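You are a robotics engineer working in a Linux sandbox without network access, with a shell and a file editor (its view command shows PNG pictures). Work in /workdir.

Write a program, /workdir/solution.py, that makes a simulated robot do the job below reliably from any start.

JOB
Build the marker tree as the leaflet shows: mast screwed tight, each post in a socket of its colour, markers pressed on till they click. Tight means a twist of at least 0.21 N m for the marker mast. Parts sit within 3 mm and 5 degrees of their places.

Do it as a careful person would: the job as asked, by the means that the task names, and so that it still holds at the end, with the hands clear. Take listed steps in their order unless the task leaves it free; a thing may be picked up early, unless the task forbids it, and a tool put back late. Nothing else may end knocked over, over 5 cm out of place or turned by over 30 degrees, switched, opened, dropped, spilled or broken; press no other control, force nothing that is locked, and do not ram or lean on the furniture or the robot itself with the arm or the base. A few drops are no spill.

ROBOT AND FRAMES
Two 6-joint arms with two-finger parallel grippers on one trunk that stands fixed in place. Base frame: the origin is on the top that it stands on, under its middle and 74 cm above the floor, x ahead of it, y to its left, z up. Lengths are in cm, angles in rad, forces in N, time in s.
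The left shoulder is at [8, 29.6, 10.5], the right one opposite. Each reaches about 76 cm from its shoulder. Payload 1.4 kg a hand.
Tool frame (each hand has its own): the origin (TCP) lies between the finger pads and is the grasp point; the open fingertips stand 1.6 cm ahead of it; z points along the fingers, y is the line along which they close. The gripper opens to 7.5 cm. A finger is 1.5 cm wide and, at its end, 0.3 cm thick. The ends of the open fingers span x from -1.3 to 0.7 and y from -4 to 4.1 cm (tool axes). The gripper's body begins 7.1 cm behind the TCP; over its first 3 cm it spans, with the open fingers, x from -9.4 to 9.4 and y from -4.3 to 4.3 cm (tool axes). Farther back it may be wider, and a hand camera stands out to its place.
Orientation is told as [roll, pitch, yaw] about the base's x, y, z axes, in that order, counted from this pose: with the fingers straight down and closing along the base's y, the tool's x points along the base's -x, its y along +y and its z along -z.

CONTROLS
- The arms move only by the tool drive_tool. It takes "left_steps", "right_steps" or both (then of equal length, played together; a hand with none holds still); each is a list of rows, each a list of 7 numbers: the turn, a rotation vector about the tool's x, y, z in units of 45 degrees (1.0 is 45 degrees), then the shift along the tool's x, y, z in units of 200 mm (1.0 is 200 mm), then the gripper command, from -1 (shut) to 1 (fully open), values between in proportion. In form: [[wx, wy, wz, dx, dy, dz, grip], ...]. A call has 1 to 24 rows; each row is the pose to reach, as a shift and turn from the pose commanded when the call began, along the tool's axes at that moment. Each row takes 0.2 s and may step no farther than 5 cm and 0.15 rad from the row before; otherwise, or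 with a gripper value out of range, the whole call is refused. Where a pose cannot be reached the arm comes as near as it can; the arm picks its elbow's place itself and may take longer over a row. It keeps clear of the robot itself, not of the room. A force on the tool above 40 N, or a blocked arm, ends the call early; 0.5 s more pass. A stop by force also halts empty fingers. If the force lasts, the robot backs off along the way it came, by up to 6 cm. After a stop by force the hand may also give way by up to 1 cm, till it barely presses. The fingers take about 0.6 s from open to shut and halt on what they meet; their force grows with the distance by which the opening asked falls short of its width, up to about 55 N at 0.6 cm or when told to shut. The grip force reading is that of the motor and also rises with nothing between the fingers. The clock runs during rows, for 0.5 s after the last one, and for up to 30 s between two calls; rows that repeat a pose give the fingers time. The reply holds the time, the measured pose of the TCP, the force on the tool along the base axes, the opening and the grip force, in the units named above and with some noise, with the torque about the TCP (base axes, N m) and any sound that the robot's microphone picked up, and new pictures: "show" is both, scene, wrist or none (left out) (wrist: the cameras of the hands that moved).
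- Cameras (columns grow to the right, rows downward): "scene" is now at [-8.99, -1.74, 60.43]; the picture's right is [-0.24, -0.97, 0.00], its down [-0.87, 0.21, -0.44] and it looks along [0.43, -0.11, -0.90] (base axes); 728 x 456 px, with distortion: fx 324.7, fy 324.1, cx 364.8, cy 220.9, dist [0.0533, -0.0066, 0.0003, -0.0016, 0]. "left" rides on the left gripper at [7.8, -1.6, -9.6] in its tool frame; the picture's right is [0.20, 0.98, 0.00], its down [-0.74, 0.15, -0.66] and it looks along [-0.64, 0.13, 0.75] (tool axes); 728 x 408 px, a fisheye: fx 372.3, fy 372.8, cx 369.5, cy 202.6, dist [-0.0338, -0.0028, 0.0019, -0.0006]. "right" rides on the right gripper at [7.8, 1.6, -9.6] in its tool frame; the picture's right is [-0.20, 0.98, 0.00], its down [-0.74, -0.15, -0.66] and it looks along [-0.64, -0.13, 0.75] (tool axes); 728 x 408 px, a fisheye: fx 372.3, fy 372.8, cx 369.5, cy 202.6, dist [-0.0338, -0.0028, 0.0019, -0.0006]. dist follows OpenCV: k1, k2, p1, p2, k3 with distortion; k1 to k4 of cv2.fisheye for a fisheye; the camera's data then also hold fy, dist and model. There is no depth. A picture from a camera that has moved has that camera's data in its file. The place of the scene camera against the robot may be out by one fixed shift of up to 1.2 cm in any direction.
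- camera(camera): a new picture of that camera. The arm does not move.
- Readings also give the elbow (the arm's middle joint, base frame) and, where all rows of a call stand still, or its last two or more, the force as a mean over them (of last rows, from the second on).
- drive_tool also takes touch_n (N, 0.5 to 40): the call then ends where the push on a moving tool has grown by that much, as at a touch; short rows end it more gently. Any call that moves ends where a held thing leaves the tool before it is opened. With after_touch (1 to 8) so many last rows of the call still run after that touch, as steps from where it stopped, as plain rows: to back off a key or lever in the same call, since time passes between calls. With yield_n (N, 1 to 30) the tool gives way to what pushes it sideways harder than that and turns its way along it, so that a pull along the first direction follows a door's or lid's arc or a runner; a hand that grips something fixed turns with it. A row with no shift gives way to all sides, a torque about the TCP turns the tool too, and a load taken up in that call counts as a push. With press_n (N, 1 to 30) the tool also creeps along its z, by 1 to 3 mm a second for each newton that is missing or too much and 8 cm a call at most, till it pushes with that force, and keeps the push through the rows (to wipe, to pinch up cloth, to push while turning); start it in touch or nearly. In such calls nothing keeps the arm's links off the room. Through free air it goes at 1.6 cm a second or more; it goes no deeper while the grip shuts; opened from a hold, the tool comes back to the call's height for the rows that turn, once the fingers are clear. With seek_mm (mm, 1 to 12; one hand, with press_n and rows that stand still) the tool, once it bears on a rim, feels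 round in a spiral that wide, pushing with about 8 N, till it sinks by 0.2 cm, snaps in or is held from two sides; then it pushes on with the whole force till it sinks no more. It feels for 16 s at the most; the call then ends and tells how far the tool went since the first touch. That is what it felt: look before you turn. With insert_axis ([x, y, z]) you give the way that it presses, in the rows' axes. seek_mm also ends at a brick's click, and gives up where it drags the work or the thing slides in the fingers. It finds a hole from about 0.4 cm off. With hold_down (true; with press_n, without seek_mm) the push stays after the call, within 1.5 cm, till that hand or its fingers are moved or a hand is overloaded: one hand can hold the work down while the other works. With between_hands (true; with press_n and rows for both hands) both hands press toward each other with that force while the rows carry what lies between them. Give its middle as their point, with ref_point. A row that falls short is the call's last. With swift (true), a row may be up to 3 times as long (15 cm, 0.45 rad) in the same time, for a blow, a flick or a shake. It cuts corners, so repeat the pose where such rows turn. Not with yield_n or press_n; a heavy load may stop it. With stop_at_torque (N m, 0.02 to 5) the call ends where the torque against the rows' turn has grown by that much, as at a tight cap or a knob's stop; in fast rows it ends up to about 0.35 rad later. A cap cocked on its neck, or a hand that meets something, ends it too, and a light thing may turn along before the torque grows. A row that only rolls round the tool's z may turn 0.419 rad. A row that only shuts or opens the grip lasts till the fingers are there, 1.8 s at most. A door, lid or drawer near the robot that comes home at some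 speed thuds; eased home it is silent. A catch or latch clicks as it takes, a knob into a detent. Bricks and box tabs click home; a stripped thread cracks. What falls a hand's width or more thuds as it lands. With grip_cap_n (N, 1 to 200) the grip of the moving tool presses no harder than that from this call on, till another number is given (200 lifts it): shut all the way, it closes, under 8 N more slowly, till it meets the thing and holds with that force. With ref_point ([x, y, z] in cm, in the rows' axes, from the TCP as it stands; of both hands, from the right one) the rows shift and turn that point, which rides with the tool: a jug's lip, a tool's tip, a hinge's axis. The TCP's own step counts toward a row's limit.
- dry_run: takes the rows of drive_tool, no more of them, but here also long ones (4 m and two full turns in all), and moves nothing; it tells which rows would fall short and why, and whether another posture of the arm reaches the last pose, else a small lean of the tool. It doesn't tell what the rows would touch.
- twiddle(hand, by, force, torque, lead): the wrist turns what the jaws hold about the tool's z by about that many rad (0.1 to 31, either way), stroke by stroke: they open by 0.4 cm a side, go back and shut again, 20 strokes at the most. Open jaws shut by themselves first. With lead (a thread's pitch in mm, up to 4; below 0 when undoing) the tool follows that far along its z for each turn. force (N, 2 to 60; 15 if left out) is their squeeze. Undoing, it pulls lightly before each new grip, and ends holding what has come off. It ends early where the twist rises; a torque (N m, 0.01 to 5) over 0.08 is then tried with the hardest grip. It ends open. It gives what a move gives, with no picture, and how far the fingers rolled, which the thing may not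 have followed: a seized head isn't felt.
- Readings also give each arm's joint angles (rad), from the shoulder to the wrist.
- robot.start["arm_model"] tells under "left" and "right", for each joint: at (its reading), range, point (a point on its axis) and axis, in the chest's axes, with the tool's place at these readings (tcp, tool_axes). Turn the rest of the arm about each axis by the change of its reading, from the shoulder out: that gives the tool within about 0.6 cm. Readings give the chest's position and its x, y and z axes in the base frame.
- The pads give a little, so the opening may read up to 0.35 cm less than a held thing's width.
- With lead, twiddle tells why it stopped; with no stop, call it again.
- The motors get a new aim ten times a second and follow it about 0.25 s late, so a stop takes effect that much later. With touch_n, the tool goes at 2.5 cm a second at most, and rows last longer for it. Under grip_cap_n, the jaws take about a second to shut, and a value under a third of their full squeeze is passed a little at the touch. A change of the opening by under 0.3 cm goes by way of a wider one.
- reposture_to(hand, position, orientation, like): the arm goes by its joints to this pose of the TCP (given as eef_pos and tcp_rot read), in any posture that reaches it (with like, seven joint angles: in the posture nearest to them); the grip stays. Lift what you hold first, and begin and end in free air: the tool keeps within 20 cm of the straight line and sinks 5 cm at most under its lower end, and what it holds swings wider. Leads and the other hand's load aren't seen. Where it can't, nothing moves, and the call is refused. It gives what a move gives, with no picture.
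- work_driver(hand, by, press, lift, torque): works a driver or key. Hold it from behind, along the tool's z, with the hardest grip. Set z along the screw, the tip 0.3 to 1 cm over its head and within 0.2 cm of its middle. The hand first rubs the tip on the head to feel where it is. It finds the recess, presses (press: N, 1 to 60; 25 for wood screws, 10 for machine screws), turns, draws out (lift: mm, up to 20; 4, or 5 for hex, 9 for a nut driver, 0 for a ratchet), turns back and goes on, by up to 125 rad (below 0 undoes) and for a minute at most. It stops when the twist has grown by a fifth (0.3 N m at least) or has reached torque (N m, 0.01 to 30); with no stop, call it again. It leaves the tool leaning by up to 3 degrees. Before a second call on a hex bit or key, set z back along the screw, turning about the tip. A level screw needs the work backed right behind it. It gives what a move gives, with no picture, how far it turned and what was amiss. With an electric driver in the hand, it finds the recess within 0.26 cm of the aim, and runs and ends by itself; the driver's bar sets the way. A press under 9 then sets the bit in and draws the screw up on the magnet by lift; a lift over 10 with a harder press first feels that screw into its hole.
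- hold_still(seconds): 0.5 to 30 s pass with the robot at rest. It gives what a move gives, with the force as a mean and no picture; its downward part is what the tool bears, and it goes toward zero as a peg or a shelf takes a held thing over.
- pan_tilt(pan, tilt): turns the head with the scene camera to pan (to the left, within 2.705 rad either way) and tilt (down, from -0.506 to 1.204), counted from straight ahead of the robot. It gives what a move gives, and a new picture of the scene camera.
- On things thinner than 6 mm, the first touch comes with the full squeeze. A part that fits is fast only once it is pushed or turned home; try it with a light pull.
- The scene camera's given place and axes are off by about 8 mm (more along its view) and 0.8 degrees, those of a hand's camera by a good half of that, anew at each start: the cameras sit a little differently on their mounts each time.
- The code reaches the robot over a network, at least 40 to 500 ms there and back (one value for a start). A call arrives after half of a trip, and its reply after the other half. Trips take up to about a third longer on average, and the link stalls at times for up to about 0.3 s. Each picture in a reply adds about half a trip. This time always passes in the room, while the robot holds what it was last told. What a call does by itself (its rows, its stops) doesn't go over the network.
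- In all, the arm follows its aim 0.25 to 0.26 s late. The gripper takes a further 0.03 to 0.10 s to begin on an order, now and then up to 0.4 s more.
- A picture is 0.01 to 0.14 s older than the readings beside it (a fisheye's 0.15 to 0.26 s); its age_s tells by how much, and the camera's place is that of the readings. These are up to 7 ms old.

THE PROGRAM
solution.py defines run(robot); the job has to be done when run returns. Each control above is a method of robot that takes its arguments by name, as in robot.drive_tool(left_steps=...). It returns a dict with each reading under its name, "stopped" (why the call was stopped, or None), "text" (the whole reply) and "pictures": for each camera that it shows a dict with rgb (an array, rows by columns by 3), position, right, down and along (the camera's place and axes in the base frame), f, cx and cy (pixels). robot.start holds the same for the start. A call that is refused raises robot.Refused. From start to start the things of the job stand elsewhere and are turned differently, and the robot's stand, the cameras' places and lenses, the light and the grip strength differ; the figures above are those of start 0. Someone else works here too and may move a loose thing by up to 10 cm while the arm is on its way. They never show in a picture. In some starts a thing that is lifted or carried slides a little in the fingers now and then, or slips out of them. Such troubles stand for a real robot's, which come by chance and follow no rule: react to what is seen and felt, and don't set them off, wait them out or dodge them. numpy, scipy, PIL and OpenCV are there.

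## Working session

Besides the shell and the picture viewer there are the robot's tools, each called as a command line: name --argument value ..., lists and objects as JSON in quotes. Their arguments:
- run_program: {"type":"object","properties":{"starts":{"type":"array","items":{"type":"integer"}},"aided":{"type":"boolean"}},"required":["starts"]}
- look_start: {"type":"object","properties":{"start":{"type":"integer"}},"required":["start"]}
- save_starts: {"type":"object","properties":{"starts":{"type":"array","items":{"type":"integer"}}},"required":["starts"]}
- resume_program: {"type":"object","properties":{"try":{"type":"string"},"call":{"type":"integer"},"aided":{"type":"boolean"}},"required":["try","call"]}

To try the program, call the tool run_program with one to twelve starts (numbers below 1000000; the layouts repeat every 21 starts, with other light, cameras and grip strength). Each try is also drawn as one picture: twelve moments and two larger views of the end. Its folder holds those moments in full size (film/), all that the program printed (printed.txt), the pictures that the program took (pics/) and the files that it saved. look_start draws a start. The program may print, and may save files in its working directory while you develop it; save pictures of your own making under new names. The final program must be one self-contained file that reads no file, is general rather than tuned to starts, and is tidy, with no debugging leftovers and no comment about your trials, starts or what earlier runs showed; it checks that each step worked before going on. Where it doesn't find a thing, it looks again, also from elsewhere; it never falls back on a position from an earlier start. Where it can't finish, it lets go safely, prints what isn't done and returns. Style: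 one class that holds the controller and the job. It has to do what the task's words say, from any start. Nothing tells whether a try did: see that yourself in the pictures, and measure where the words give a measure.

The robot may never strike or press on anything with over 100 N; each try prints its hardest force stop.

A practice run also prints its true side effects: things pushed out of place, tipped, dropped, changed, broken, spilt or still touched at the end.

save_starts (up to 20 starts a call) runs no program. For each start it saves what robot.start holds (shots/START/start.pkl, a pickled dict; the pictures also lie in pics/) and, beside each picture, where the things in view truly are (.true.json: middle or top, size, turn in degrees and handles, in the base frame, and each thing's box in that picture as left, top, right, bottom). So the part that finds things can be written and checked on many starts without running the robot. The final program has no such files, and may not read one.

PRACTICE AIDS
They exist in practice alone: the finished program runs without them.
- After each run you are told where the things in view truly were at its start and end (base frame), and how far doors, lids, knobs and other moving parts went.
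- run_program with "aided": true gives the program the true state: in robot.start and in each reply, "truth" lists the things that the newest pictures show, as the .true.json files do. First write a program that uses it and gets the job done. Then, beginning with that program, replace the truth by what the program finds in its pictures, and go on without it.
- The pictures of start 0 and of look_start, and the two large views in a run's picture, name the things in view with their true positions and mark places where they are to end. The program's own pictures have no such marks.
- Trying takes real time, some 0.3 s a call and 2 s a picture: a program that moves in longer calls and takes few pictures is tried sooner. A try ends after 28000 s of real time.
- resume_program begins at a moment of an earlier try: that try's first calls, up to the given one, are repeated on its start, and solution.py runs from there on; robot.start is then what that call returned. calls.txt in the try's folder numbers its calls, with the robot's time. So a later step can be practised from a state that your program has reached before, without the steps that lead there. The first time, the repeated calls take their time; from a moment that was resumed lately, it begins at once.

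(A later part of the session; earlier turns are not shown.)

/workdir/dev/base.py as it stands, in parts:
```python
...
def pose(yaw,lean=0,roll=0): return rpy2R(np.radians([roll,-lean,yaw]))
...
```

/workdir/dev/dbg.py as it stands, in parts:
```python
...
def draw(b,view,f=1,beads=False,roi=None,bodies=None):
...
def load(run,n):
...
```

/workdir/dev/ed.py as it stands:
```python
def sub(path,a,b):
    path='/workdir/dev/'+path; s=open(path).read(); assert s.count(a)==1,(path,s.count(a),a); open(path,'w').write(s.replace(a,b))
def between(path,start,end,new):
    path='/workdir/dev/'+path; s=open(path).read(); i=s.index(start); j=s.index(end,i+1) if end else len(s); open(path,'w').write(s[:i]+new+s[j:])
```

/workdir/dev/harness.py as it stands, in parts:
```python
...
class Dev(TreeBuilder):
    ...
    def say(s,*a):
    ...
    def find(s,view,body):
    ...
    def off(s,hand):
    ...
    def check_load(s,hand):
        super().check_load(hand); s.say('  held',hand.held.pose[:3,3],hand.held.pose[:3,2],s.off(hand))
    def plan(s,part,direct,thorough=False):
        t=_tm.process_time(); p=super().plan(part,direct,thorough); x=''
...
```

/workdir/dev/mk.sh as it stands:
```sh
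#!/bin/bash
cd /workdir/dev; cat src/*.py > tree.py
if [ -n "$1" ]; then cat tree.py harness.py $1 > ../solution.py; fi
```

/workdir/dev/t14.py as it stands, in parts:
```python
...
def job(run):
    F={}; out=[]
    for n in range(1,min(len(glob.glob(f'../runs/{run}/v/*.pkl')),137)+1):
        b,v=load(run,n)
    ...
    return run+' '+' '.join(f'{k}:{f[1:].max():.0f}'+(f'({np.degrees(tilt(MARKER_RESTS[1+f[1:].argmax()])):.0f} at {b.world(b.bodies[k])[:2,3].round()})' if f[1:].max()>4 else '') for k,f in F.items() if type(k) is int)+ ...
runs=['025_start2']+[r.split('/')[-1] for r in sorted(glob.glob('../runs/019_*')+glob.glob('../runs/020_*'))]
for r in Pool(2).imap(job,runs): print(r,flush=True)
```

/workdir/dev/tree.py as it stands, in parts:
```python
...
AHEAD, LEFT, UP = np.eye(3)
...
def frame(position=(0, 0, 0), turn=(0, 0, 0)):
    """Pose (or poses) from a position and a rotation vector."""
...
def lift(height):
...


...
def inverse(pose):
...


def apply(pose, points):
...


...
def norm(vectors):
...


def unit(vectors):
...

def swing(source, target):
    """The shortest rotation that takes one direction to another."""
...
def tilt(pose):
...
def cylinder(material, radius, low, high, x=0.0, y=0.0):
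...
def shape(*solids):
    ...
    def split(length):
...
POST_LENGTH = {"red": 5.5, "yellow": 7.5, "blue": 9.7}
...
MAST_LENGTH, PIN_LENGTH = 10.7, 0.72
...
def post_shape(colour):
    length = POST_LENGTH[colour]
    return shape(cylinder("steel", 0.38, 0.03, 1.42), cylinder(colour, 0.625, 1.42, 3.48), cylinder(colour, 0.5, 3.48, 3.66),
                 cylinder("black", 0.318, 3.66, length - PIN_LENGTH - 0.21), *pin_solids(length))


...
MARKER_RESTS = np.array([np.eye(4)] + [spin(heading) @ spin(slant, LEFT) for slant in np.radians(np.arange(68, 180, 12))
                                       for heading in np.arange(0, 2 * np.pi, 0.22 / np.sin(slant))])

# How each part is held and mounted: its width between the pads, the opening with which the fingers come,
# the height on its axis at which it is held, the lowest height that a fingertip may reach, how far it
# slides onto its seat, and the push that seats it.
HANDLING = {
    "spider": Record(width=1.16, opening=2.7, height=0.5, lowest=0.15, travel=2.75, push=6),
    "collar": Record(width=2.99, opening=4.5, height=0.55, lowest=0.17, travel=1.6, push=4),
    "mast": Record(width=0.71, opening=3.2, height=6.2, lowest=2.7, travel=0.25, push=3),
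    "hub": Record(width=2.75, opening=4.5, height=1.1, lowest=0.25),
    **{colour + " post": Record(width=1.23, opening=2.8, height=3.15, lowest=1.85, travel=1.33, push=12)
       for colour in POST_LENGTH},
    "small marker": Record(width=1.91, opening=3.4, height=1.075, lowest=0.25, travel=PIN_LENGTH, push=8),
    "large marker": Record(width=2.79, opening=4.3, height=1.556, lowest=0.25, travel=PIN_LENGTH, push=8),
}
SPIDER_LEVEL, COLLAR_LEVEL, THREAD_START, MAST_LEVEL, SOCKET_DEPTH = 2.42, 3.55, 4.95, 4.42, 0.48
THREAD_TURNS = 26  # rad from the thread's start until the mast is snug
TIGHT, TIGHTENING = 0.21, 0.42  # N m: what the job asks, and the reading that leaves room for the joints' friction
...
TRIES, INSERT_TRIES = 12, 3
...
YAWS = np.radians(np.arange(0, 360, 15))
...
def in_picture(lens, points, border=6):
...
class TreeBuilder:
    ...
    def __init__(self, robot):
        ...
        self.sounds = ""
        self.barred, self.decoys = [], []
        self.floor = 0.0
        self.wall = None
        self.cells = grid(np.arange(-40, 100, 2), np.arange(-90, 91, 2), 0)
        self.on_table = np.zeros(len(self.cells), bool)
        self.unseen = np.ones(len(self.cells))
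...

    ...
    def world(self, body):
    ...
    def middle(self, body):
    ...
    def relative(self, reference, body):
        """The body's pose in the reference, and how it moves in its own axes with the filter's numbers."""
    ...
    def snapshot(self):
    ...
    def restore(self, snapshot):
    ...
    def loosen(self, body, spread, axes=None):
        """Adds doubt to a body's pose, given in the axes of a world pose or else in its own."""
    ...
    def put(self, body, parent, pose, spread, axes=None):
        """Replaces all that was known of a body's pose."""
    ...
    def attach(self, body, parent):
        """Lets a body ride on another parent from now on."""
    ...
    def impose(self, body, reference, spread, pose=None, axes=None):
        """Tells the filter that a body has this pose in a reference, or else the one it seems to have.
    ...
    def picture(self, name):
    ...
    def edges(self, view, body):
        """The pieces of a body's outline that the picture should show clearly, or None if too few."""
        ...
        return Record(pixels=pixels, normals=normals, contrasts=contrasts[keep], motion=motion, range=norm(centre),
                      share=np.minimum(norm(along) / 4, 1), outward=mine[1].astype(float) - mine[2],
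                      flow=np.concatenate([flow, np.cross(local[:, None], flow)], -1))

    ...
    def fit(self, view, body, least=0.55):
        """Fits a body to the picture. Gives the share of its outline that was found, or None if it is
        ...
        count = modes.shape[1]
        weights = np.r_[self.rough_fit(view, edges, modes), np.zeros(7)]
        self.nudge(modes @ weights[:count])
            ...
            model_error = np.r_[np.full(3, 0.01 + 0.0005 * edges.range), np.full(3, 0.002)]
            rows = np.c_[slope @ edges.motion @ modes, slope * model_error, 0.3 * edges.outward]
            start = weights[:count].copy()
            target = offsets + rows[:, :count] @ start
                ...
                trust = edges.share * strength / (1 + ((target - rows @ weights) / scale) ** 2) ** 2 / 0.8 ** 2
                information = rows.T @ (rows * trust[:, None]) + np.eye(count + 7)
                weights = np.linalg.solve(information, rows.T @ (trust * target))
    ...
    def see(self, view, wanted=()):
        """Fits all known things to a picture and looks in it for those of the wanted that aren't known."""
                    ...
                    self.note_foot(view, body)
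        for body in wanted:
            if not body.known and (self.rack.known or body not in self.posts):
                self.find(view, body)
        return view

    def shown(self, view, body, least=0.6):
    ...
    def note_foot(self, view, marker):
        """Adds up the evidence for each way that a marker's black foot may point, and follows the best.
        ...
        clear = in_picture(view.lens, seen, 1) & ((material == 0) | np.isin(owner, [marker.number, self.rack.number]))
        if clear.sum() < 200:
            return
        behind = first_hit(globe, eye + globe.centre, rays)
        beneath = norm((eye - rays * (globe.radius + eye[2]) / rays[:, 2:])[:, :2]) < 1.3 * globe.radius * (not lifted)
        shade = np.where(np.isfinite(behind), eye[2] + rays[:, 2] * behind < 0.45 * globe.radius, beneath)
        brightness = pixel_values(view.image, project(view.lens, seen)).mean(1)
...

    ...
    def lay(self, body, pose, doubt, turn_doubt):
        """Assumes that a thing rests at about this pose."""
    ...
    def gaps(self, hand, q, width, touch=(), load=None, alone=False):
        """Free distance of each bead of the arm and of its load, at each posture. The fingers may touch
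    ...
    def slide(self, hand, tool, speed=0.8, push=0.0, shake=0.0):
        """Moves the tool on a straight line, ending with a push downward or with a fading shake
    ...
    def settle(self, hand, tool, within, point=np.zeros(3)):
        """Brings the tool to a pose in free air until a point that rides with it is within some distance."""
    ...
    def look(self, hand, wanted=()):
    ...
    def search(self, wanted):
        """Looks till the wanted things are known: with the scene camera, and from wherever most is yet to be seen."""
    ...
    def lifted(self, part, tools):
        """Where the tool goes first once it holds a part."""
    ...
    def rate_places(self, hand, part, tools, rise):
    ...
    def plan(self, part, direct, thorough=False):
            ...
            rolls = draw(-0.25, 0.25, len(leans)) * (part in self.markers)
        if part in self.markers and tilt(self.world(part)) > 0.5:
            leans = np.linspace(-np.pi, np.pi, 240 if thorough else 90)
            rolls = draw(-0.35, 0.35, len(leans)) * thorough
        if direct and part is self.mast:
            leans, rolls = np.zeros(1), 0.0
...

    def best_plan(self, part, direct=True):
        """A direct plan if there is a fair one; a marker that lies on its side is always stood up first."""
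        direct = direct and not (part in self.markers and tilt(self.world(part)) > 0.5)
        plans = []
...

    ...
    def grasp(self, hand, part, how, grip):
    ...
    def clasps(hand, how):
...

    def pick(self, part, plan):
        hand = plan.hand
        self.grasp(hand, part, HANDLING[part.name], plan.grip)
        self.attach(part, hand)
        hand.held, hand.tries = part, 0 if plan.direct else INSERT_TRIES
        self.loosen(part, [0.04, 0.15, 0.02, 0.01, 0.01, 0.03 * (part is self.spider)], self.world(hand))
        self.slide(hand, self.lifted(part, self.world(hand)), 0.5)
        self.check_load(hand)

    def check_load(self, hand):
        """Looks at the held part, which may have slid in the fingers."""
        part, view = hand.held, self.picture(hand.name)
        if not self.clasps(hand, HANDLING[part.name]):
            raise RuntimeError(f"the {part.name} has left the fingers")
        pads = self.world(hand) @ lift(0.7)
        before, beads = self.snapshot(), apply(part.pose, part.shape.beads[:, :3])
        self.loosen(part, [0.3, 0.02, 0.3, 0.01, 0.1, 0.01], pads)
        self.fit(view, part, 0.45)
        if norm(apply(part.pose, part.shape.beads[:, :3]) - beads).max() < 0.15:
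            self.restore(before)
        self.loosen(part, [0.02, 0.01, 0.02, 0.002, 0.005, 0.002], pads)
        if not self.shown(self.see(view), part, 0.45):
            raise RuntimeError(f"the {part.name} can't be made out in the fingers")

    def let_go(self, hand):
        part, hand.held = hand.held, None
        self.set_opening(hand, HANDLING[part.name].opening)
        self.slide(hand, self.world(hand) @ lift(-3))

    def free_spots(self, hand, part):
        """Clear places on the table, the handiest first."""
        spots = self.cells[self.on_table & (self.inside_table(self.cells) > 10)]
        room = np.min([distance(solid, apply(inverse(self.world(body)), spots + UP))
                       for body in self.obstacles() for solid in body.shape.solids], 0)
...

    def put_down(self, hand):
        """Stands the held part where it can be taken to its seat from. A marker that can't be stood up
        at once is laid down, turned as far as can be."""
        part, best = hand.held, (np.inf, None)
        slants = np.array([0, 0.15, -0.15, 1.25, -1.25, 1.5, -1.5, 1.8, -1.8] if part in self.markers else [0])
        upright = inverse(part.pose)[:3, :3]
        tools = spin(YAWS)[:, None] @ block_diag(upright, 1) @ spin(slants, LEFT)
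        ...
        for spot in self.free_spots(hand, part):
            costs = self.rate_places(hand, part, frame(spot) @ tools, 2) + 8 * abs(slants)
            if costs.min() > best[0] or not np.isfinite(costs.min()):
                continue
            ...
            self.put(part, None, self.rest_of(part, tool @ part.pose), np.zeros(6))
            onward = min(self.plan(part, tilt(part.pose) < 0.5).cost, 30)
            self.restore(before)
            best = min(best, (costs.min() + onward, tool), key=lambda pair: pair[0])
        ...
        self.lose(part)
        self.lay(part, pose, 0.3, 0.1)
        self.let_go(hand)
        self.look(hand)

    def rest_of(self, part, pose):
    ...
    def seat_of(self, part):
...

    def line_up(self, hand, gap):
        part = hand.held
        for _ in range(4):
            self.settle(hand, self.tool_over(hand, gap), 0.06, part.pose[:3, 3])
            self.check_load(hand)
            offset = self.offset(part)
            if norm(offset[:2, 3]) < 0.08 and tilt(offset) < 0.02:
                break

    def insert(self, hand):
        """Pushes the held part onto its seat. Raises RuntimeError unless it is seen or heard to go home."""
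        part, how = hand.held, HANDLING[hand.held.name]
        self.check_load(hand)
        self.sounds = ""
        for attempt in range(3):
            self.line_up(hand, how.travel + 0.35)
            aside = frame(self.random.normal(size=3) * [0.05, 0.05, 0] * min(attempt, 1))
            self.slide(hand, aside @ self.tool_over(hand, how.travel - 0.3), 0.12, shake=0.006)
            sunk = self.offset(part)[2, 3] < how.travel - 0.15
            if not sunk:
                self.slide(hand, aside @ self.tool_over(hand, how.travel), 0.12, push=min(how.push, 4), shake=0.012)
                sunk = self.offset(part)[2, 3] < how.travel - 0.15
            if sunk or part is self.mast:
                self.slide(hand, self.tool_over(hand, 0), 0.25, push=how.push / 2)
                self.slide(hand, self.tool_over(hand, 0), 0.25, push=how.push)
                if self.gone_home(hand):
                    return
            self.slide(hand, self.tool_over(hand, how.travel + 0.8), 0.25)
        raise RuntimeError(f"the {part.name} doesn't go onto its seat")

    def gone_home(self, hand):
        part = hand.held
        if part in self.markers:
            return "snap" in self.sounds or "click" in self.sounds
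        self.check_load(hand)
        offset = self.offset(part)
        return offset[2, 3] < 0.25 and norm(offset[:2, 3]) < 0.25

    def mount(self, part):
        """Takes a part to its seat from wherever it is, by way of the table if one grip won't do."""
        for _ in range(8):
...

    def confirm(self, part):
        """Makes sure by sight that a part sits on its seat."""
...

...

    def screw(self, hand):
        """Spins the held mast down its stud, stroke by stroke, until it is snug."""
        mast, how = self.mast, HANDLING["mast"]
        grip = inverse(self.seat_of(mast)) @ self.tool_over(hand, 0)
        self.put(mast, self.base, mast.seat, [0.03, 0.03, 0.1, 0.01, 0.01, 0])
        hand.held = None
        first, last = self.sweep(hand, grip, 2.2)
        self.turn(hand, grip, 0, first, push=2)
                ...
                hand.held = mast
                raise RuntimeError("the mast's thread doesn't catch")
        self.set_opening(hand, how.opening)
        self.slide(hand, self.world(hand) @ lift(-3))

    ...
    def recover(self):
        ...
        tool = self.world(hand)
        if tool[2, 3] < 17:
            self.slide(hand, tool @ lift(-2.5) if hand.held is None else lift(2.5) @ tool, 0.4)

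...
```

```bash
cd /workdir/dev; cat > e5.py <<'E'
from ed import *
# --- depth nuisance for held parts
sub('src/30_core.py',"""outward=mine[1].astype(float) - mine[2],
                      flow=""","""outward=mine[1].astype(float) - mine[2],
                      sight=unit(body.shape.centre - eye), flow=""")
sub('src/30_core.py',"np.zeros(7)]","np.zeros(8)]")
sub('src/30_core.py',"np.eye(count + 7)","np.eye(count + 8)")
sub('src/30_core.py',"""            rows = np.c_[slope @ edges.motion @ modes, slope * model_error, 0.3 * edges.outward]
""","""            depth_error = edges.sight * 0.4 * (body.parent in self.hands and body in self.parts)
            rows = np.c_[slope @ edges.motion @ modes, slope * model_error, slope[:, :3] @ depth_error, 0.3 * edges.outward]
""")
# --- held marker's foot
sub('src/40_find.py',"""        if clear.sum() < 200:
""","""        clear = cv2.erode(clear.reshape(25, 25).astype(np.uint8), np.ones((3, 3))).ravel() > 0
        if clear.sum() < 150:
""")
sub('src/40_find.py',"""eye[2] + rays[:, 2] * behind < 0.45 * globe.radius, beneath)""","""lifted | (eye[2] + rays[:, 2] * behind < 0.45 * globe.radius), beneath)""")
J='src/70_job.py'
sub(J,"""        if part in self.markers and tilt(self.world(part)) > 0.5:
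            leans = np.linspace(-np.pi, np.pi, 240 if thorough else 90)
            rolls = draw(-0.35, 0.35, len(leans)) * thorough
""","""        if tilt(self.world(part)) > 0.5:
            leans, yaws = np.linspace(-np.pi, np.pi, 240 if thorough else 90), YAWS
            rolls = draw(-0.35, 0.35, len(leans)) * (thorough and part in self.markers)
""")
sub(J,'''a marker that lies on its side is always stood up first."""
        direct = direct and not (part in self.markers and tilt(self.world(part)) > 0.5)''','''of the parts that lie on their side, only a post may have one."""
        direct = direct and (part in self.posts or tilt(self.world(part)) < 0.5)''')
between(J,"    def pick(self, part, plan):","    def let_go(",'''    def pick(self, part, plan):
        hand = plan.hand
        self.grasp(hand, part, HANDLING[part.name], plan.grip)
        self.attach(part, hand)
        hand.held, hand.tries = part, INSERT_TRIES * plan.direct
        self.loosen(part, [0.04, 0.15, 0.02, 0.01, 0.01, 0.03 * (part is self.spider)], self.world(hand))
        self.slide(hand, self.lifted(part, self.world(hand)), 0.5)
        view, axis = self.check_load(hand), part.pose[:3, 2]
        if part in self.markers:
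            self.note_foot(view, part)
            hand.tries *= part.pose[:3, 2] @ axis > 0.95

    def check_load(self, hand):
        """Looks at the held part. It is taken to have slid in the fingers only if that shows in the picture."""
        part, view = hand.held, self.picture(hand.name)
        if not self.clasps(hand, HANDLING[part.name]):
            raise RuntimeError(f"the {part.name} has left the fingers")
        pads = self.world(hand) @ lift(0.7)
        self.loosen(part, [0.02, 0.01, 0.02, 0.002, 0.005, 0.002], pads)
        before, scores, beads = self.snapshot(), [], []
        for sliding in (0, 1):
            self.restore(before)
            self.loosen(part, sliding * np.array([0.3, 0.02, 0.3, 0.01, 0.1, 0.01]), pads)
            scores.append(self.fit(view, part, 0.45) or 0)
            beads.append(apply(self.relative(view.camera, part)[0], part.shape.beads[:, :3]))
        shift = norm(np.cross(unit(beads[0]), beads[1])) * in_picture(view.lens, beads[0])
        if shift.max() < 0.1 or scores[1] < scores[0] + 0.04:
            self.restore(before)
        if not self.shown(self.see(view), part, 0.45):
            raise RuntimeError(f"the {part.name} can't be made out in the fingers")
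        return view

''')
between(J,"    def put_down(self, hand):","        upright = inverse",'''    def put_down(self, hand):
        """Stands the held part where it can be taken to its seat from. A post, which would topple, and
        a part that can't be stood up at once are laid down, with the top toward the arm."""
        part, best = hand.held, (np.inf, None)
        slants = np.outer(HANDLING[part.name].rests, [1, -1]).ravel()
''')
sub(J,"""            costs = self.rate_places(hand, part, frame(spot) @ tools, 2) + 8 * abs(slants)
""","""            costs = self.rate_places(hand, part, frame(spot) @ tools, 2) + 8 * abs(abs(slants) - slants[0])
            costs += 4 * (abs(np.sin(slants)) + poses[..., :3, 2] @ unit(spot - hand.home[:3, 3]))
""")
sub(J,"""            onward = min(self.plan(part, tilt(part.pose) < 0.5).cost, 30)
""","""            onward = min(self.plan(part, part in self.posts or tilt(part.pose) < 0.5).cost, 30)
""")
sub(J,"""        self.lay(part, pose, 0.3, 0.1)
        self.let_go(hand)
""","""        self.lay(part, pose, 0.3, 0.1)
        part.foot = 30 * np.maximum(MARKER_RESTS[:, :3, 2] @ pose[:3, 2], 0) ** 8 * (tilt(pose) > 0.5)
        self.let_go(hand)
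""")
between(J,"    def line_up(self, hand, gap):","    def confirm(",'''    def line_up(self, hand, gap):
        part = hand.held
        for _ in range(3):
            self.settle(hand, self.tool_over(hand, gap), 0.085, part.pose[:3, 3])
            self.check_load(hand)
            offset = self.offset(part)
            if norm(offset[:2, 3]) < 0.1 and tilt(offset) < 0.02:
                break

    def insert(self, hand):
        """Pushes the held part onto its seat. Raises RuntimeError unless it is seen or heard to go home."""
        part, how = hand.held, HANDLING[hand.held.name]
        self.check_load(hand)
        self.sounds = ""
        for attempt in range(4):
            self.line_up(hand, how.travel + 0.35)
            aside = frame(self.random.normal(size=3) * [0.08, 0.08, 0] * (attempt > 1))
            self.slide(hand, aside @ self.tool_over(hand, how.travel - 0.3), 0.12, shake=0.006)
            sunk = self.offset(part)[2, 3] < how.travel - 0.15
            if not sunk:
                self.slide(hand, aside @ self.tool_over(hand, how.travel), 0.12, push=min(how.push, 4), shake=0.012)
                sunk = self.offset(part)[2, 3] < how.travel - 0.15
            if sunk or part is self.mast:
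                self.slide(hand, self.tool_over(hand, 0), 0.25, push=how.push / 2)
                self.slide(hand, self.tool_over(hand, 0), 0.25, push=how.push)
                if self.gone_home(hand):
                    return
            if self.offset(part)[2, 3] > 0.7 * how.travel:
                self.learn_from_rim(hand)
            self.slide(hand, self.tool_over(hand, how.travel + 0.6), 0.25)
        raise RuntimeError(f"the {part.name} doesn't go onto its seat")

    def learn_from_rim(self, hand):
        """A part that has missed its seat rests at a known height, which tells how far it is from the camera."""
        part = hand.held
        place = self.world(part)[:3, 3]
        sight = unit(place - self.world(hand.camera)[:3, 3])
        self.loosen(part, [0.03, 0.03, 0.3, 0, 0, 0], frame(place) @ swing(UP, sight))
        spread = [np.inf, np.inf, 0.06] + [np.inf] * 3
        self.impose(part, part.home, spread, part.seat @ lift(HANDLING[part.name].travel - 0.03))
        self.look(hand)

    def gone_home(self, hand):
        part = hand.held
        if part in self.markers:
            return "snap" in self.sounds or "click" in self.sounds
        if part not in self.posts:
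            self.check_load(hand)
        offset = self.offset(part)
        return offset[2, 3] < (0.45 if part in self.posts else 0.25) and norm(offset[:2, 3]) < 0.5

    def mount(self, part):
        """Takes a part to its seat from wherever it is, by way of the table if one grip won't do."""
        for _ in range(8):
            if part.parent is part.home:
                break
            if not part.known:
                self.search([part])
            if part.parent not in self.hands:
                self.pick(part, self.best_plan(part))
            hand = part.parent
            hand.tries -= 1
            if hand.tries < 0 and part not in self.posts or not self.carry(hand):
                self.put_down(hand)
                continue
            self.insert(hand)
            if part is self.mast:
                grip = inverse(self.seat_of(part)) @ self.tool_over(hand, 0)
                self.put(part, part.home, part.seat, [0.03, 0.03, 0.1, 0.01, 0.01, 0])
                hand.held = None
                self.screw(hand, grip)
                continue
            self.slide(hand, self.world(hand), 0.2)
            self.put(part, part.home, part.seat, [0.04, 0.04, 0.06, 0.012, 0.012, 0.01 * (part is self.spider)])
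            self.let_go(hand)
        else:
            raise RuntimeError(f"the {part.name} can't be brought to its seat")
        if part is self.mast and not self.snug:
            plan = self.best_plan(part)
            self.grasp(plan.hand, part, HANDLING["mast"], plan.grip)
            self.screw(plan.hand, inverse(lift(part.pose[2, 3])) @ part.pose @ plan.grip)
        self.confirm(part)

''')
sub(J,'''    def screw(self, hand):
        """Spins the held mast down its stud, stroke by stroke, until it is snug."""
        mast, how = self.mast, HANDLING["mast"]
        grip = inverse(self.seat_of(mast)) @ self.tool_over(hand, 0)
        self.put(mast, self.base, mast.seat, [0.03, 0.03, 0.1, 0.01, 0.01, 0])
        hand.held = None
''','''    def screw(self, hand, grip):
        """Spins the grasped mast down its stud, stroke by stroke, until it is snug."""
        mast, how = self.mast, HANDLING["mast"]
''')
sub(J,"""                raise RuntimeError("the mast's thread doesn't catch")
        self.set_opening""","""                raise RuntimeError("the mast's thread doesn't catch")
        self.snug = True
        self.set_opening""")
sub('src/30_core.py',"""        self.wall = None
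""","""        self.wall = None
        self.snug = False
""")
sub(J,"""        if tool[2, 3] < 17:
""","""        if self.gaps(hand, hand.q[None], hand.width, load=hand.held).min() < 1:
""")
sub('src/60_survey.py',"""            for body in wanted:
                body.fallen |= attempt > 8
""","""            if attempt == 8:
                self.decoys = []
                for body in wanted:
                    body.fallen = True
""")
sub('src/60_survey.py',"""        self.decoys = []
        raise""","""        raise""")
M='src/20_models.py'
between(M,"# How each part is held","SPIDER_LEVEL,",'''# How each part is held and mounted: its width between the pads, the opening with which the fingers come,
# the height on its axis at which it is held, the lowest height that a fingertip may reach, how far it
# slides onto its seat, the push that seats it, and the slants at which it may be put down, the best first.
HANDLING = {
    "spider": Record(width=1.16, opening=2.7, height=0.5, lowest=0.15, travel=2.75, push=6, rests=[0]),
    "collar": Record(width=2.99, opening=4.5, height=0.55, lowest=0.17, travel=1.6, push=4, rests=[0]),
    "mast": Record(width=0.71, opening=3.2, height=6.2, lowest=2.7, travel=0.25, push=3, rests=[0, 1.675]),
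    "hub": Record(width=2.75, opening=4.5, height=1.1, lowest=0.25),
    **{colour + " post": Record(width=1.23, opening=2.8, height=3.15, lowest=1.85, travel=1.33, push=12, rests=[1.58, 0])
       for colour in POST_LENGTH},
    **{size + " marker": Record(width=2 * radius, opening=2 * radius + 1.5, height=height, lowest=0.25,
                                travel=PIN_LENGTH, push=8, rests=[0, 0.15, 1.25, 1.5, 1.8])
       for size, radius, height in (("small", 0.954, 1.075), ("large", 1.397, 1.556))},
}
''')
sub(M,"""cylinder(colour, 0.625, 1.42, 3.48), cylinder(colour, 0.5, 3.48, 3.66),
                 cylinder("black", 0.318, 3.66, length""","""cylinder(colour, 0.625, 1.42, 3.48), cylinder(colour, 0.52, 3.48, 3.6),
                 cylinder("black", 0.318, 3.6, length""")
E
python e5.py && ./mk.sh && grep -n "hand.tries" tree.py; sed -n '/def put_down/,/def rest_of/p' tree.py
```

```text
1575:        hand.held, hand.tries = part, INSERT_TRIES * plan.direct
1581:            hand.tries *= part.pose[:3, 2] @ axis > 0.95
1756:            hand.tries -= 1
1757:            if hand.tries < 0 and part not in self.posts or not self.carry(hand):
    def put_down(self, hand):
        """Stands the held part where it can be taken to its seat from. A post, which would topple, and
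        a part that can't be stood up at once are laid down, with the top toward the arm."""
        part, best = hand.held, (np.inf, None)
        slants = np.outer(HANDLING[part.name].rests, [1, -1]).ravel()
        upright = inverse(part.pose)[:3, :3]
        tools = spin(YAWS)[:, None] @ block_diag(upright, 1) @ spin(slants, LEFT)
        poses = tools @ part.pose
        tools = frame(np.concatenate([-poses[..., :2, 3], -underside(part.shape, poses)[..., None]], -1)) @ tools
        for spot in self.free_spots(hand, part):
            costs = self.rate_places(hand, part, frame(spot) @ tools, 2) + 8 * abs(abs(slants) - slants[0])
            costs += 4 * (abs(np.sin(slants)) + poses[..., :3, 2] @ unit(spot - hand.home[:3, 3]))
            if costs.min() > best[0] or not np.isfinite(costs.min()):
                continue
            tool, before = frame(spot) @ tools.reshape(-1, 4, 4)[costs.argmin()], self.snapshot()
            self.put(part, None, self.rest_of(part, tool @ part.pose), np.zeros(6))
            onward = min(self.plan(part, part in self.posts or tilt(part.pose) < 0.5).cost, 30)
            self.restore(before)
            best = min(best, (costs.min() + onward, tool), key=lambda pair: pair[0])
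            if best[0] < 4:
                break
        if best[1] is None:
            raise RuntimeError(f"no place to put the {part.name} down")
        self.go(hand, self.joints_for(hand, lift(2) @ best[1]))
        self.settle(hand, lift(0.6) @ best[1], 0.3)
        self.slide(hand, best[1], 0.15, push=3.5)
        pose = self.rest_of(part, self.world(part))
        self.lose(part)
        self.lay(part, pose, 0.3, 0.1)
        part.foot = 30 * np.maximum(MARKER_RESTS[:, :3, 2] @ pose[:3, 2], 0) ** 8 * (tilt(pose) > 0.5)
        self.let_go(hand)
        self.look(hand)

    def rest_of(self, part, pose):
```

```bash
cd /workdir/dev; python - <<'E'
from ed import *
sub('harness.py',"""        super().check_load(hand); s.say('  held',hand.held.pose[:3,3],hand.held.pose[:3,2],s.off(hand))
""","""        p=hand.held; P=p.pose
        try: v=super().check_load(hand)
        finally: s.say('  held',p.pose[:3,3],p.pose[:3,2],s.off(hand),'MOVED'*bool(norm(apply(P,p.shape.beads[:,:3])-apply(p.pose,p.shape.beads[:,:3])).max()>.25),s.terr(p),s.terr(getattr(p,'home',None)))
        return v
    def terr(s,p):
        if p is None or p is s.base or not s.last: return ''
        h={'spider':1.9,'collar':.9,'mast':10.7,'small marker':2.03,'large marker':2.95}.get(p.name) or POST_LENGTH[p.name.split()[0]]
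        c=apply(s.world(p),np.array([0,0,h/2]))[0]; T=[t for t in s.last if t['name'].endswith(p.name)]
        if not T: return ''
        t=min(T,key=lambda t:norm(t['centre']-c)); return f"E{np.round(t['centre']-c,1)} t{t['tilt']}/{np.degrees(tilt(s.world(p))):.0f}"
    def learn_from_rim(s,hand):
        super().learn_from_rim(hand); s.say('  rim',s.off(hand),s.terr(hand.held),s.terr(hand.held.home))
""")
E
./mk.sh x11.py; cat x11.py; cat > t16.py <<'E'
# marker detection from afar: forget all markers, find them again in each early picture
from dbg import *
import glob
from multiprocessing import Pool
def job(run):
    N=len(glob.glob(f'../runs/{run}/v/*.pkl')); B,_=load(run,N); out=''
    old=not hasattr(B,'small'); M=[B.large,*B.markers] if old else B.markers; P=np.array([B.middle(m) for m in M if m.known])
    hit=np.zeros(len(P),int); false=0
    for n in range(5,min(N,16)+1):
        b,v=load(run,n)
        if old: b.small=b.markers; b.markers=[b.large,*b.small]
        b.decoys=[]
        for m in b.markers: m.known=False; m.fallen=False; m.foot=np.zeros(len(MARKER_RESTS))
        b.see(v)
        for m in b.markers:
            if b.find(v,m):
                d=norm(P-b.middle(m))
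                if d.min()<3: hit[d.argmin()]+=1
                else: false+=1
            elif m is not b.large: break
    return f'{run} {hit} false {false}'
runs=[r.split('/')[-1] for r in sorted(glob.glob('../runs/019_*')+glob.glob('../runs/020_*'))][::2]
for r in Pool(2).imap(job,runs): print(r,flush=True)
E
time OMP_NUM_THREADS=1 python t16.py
```

```text
def run(robot):
    d=Dev(robot)
    try: d.build()
    except Exception: _tb.print_exc(); d.say(_tb.format_exc()); d.checkpoint('crash')
019_start10 [2 9 3 7 3 6 6] false 0
019_start2 [6 6 9 8 9 6 3] false 0
019_start4 [4 9 8 4 6 6 8] false 0
019_start6 [9 9 6 8 7 8 3] false 0
019_start8 [5 5 5 5 7 8] false 1
020_start0 [6 7 8 9 8 4 5] false 0
020_start12 [6 9 8 5 5 6] false 0
020_start14 [4 5 3 4 6 1 6] false 0
020_start16 [5 5 7 3 5 2 2] false 0
020_start18 [ 3  6 10  4  5  1  4] false 0
020_start20 [ 5  5  1 10  7  8  7] false 1
real	1m51.797s
user	3m21.490s
sys	0m2.918s
```

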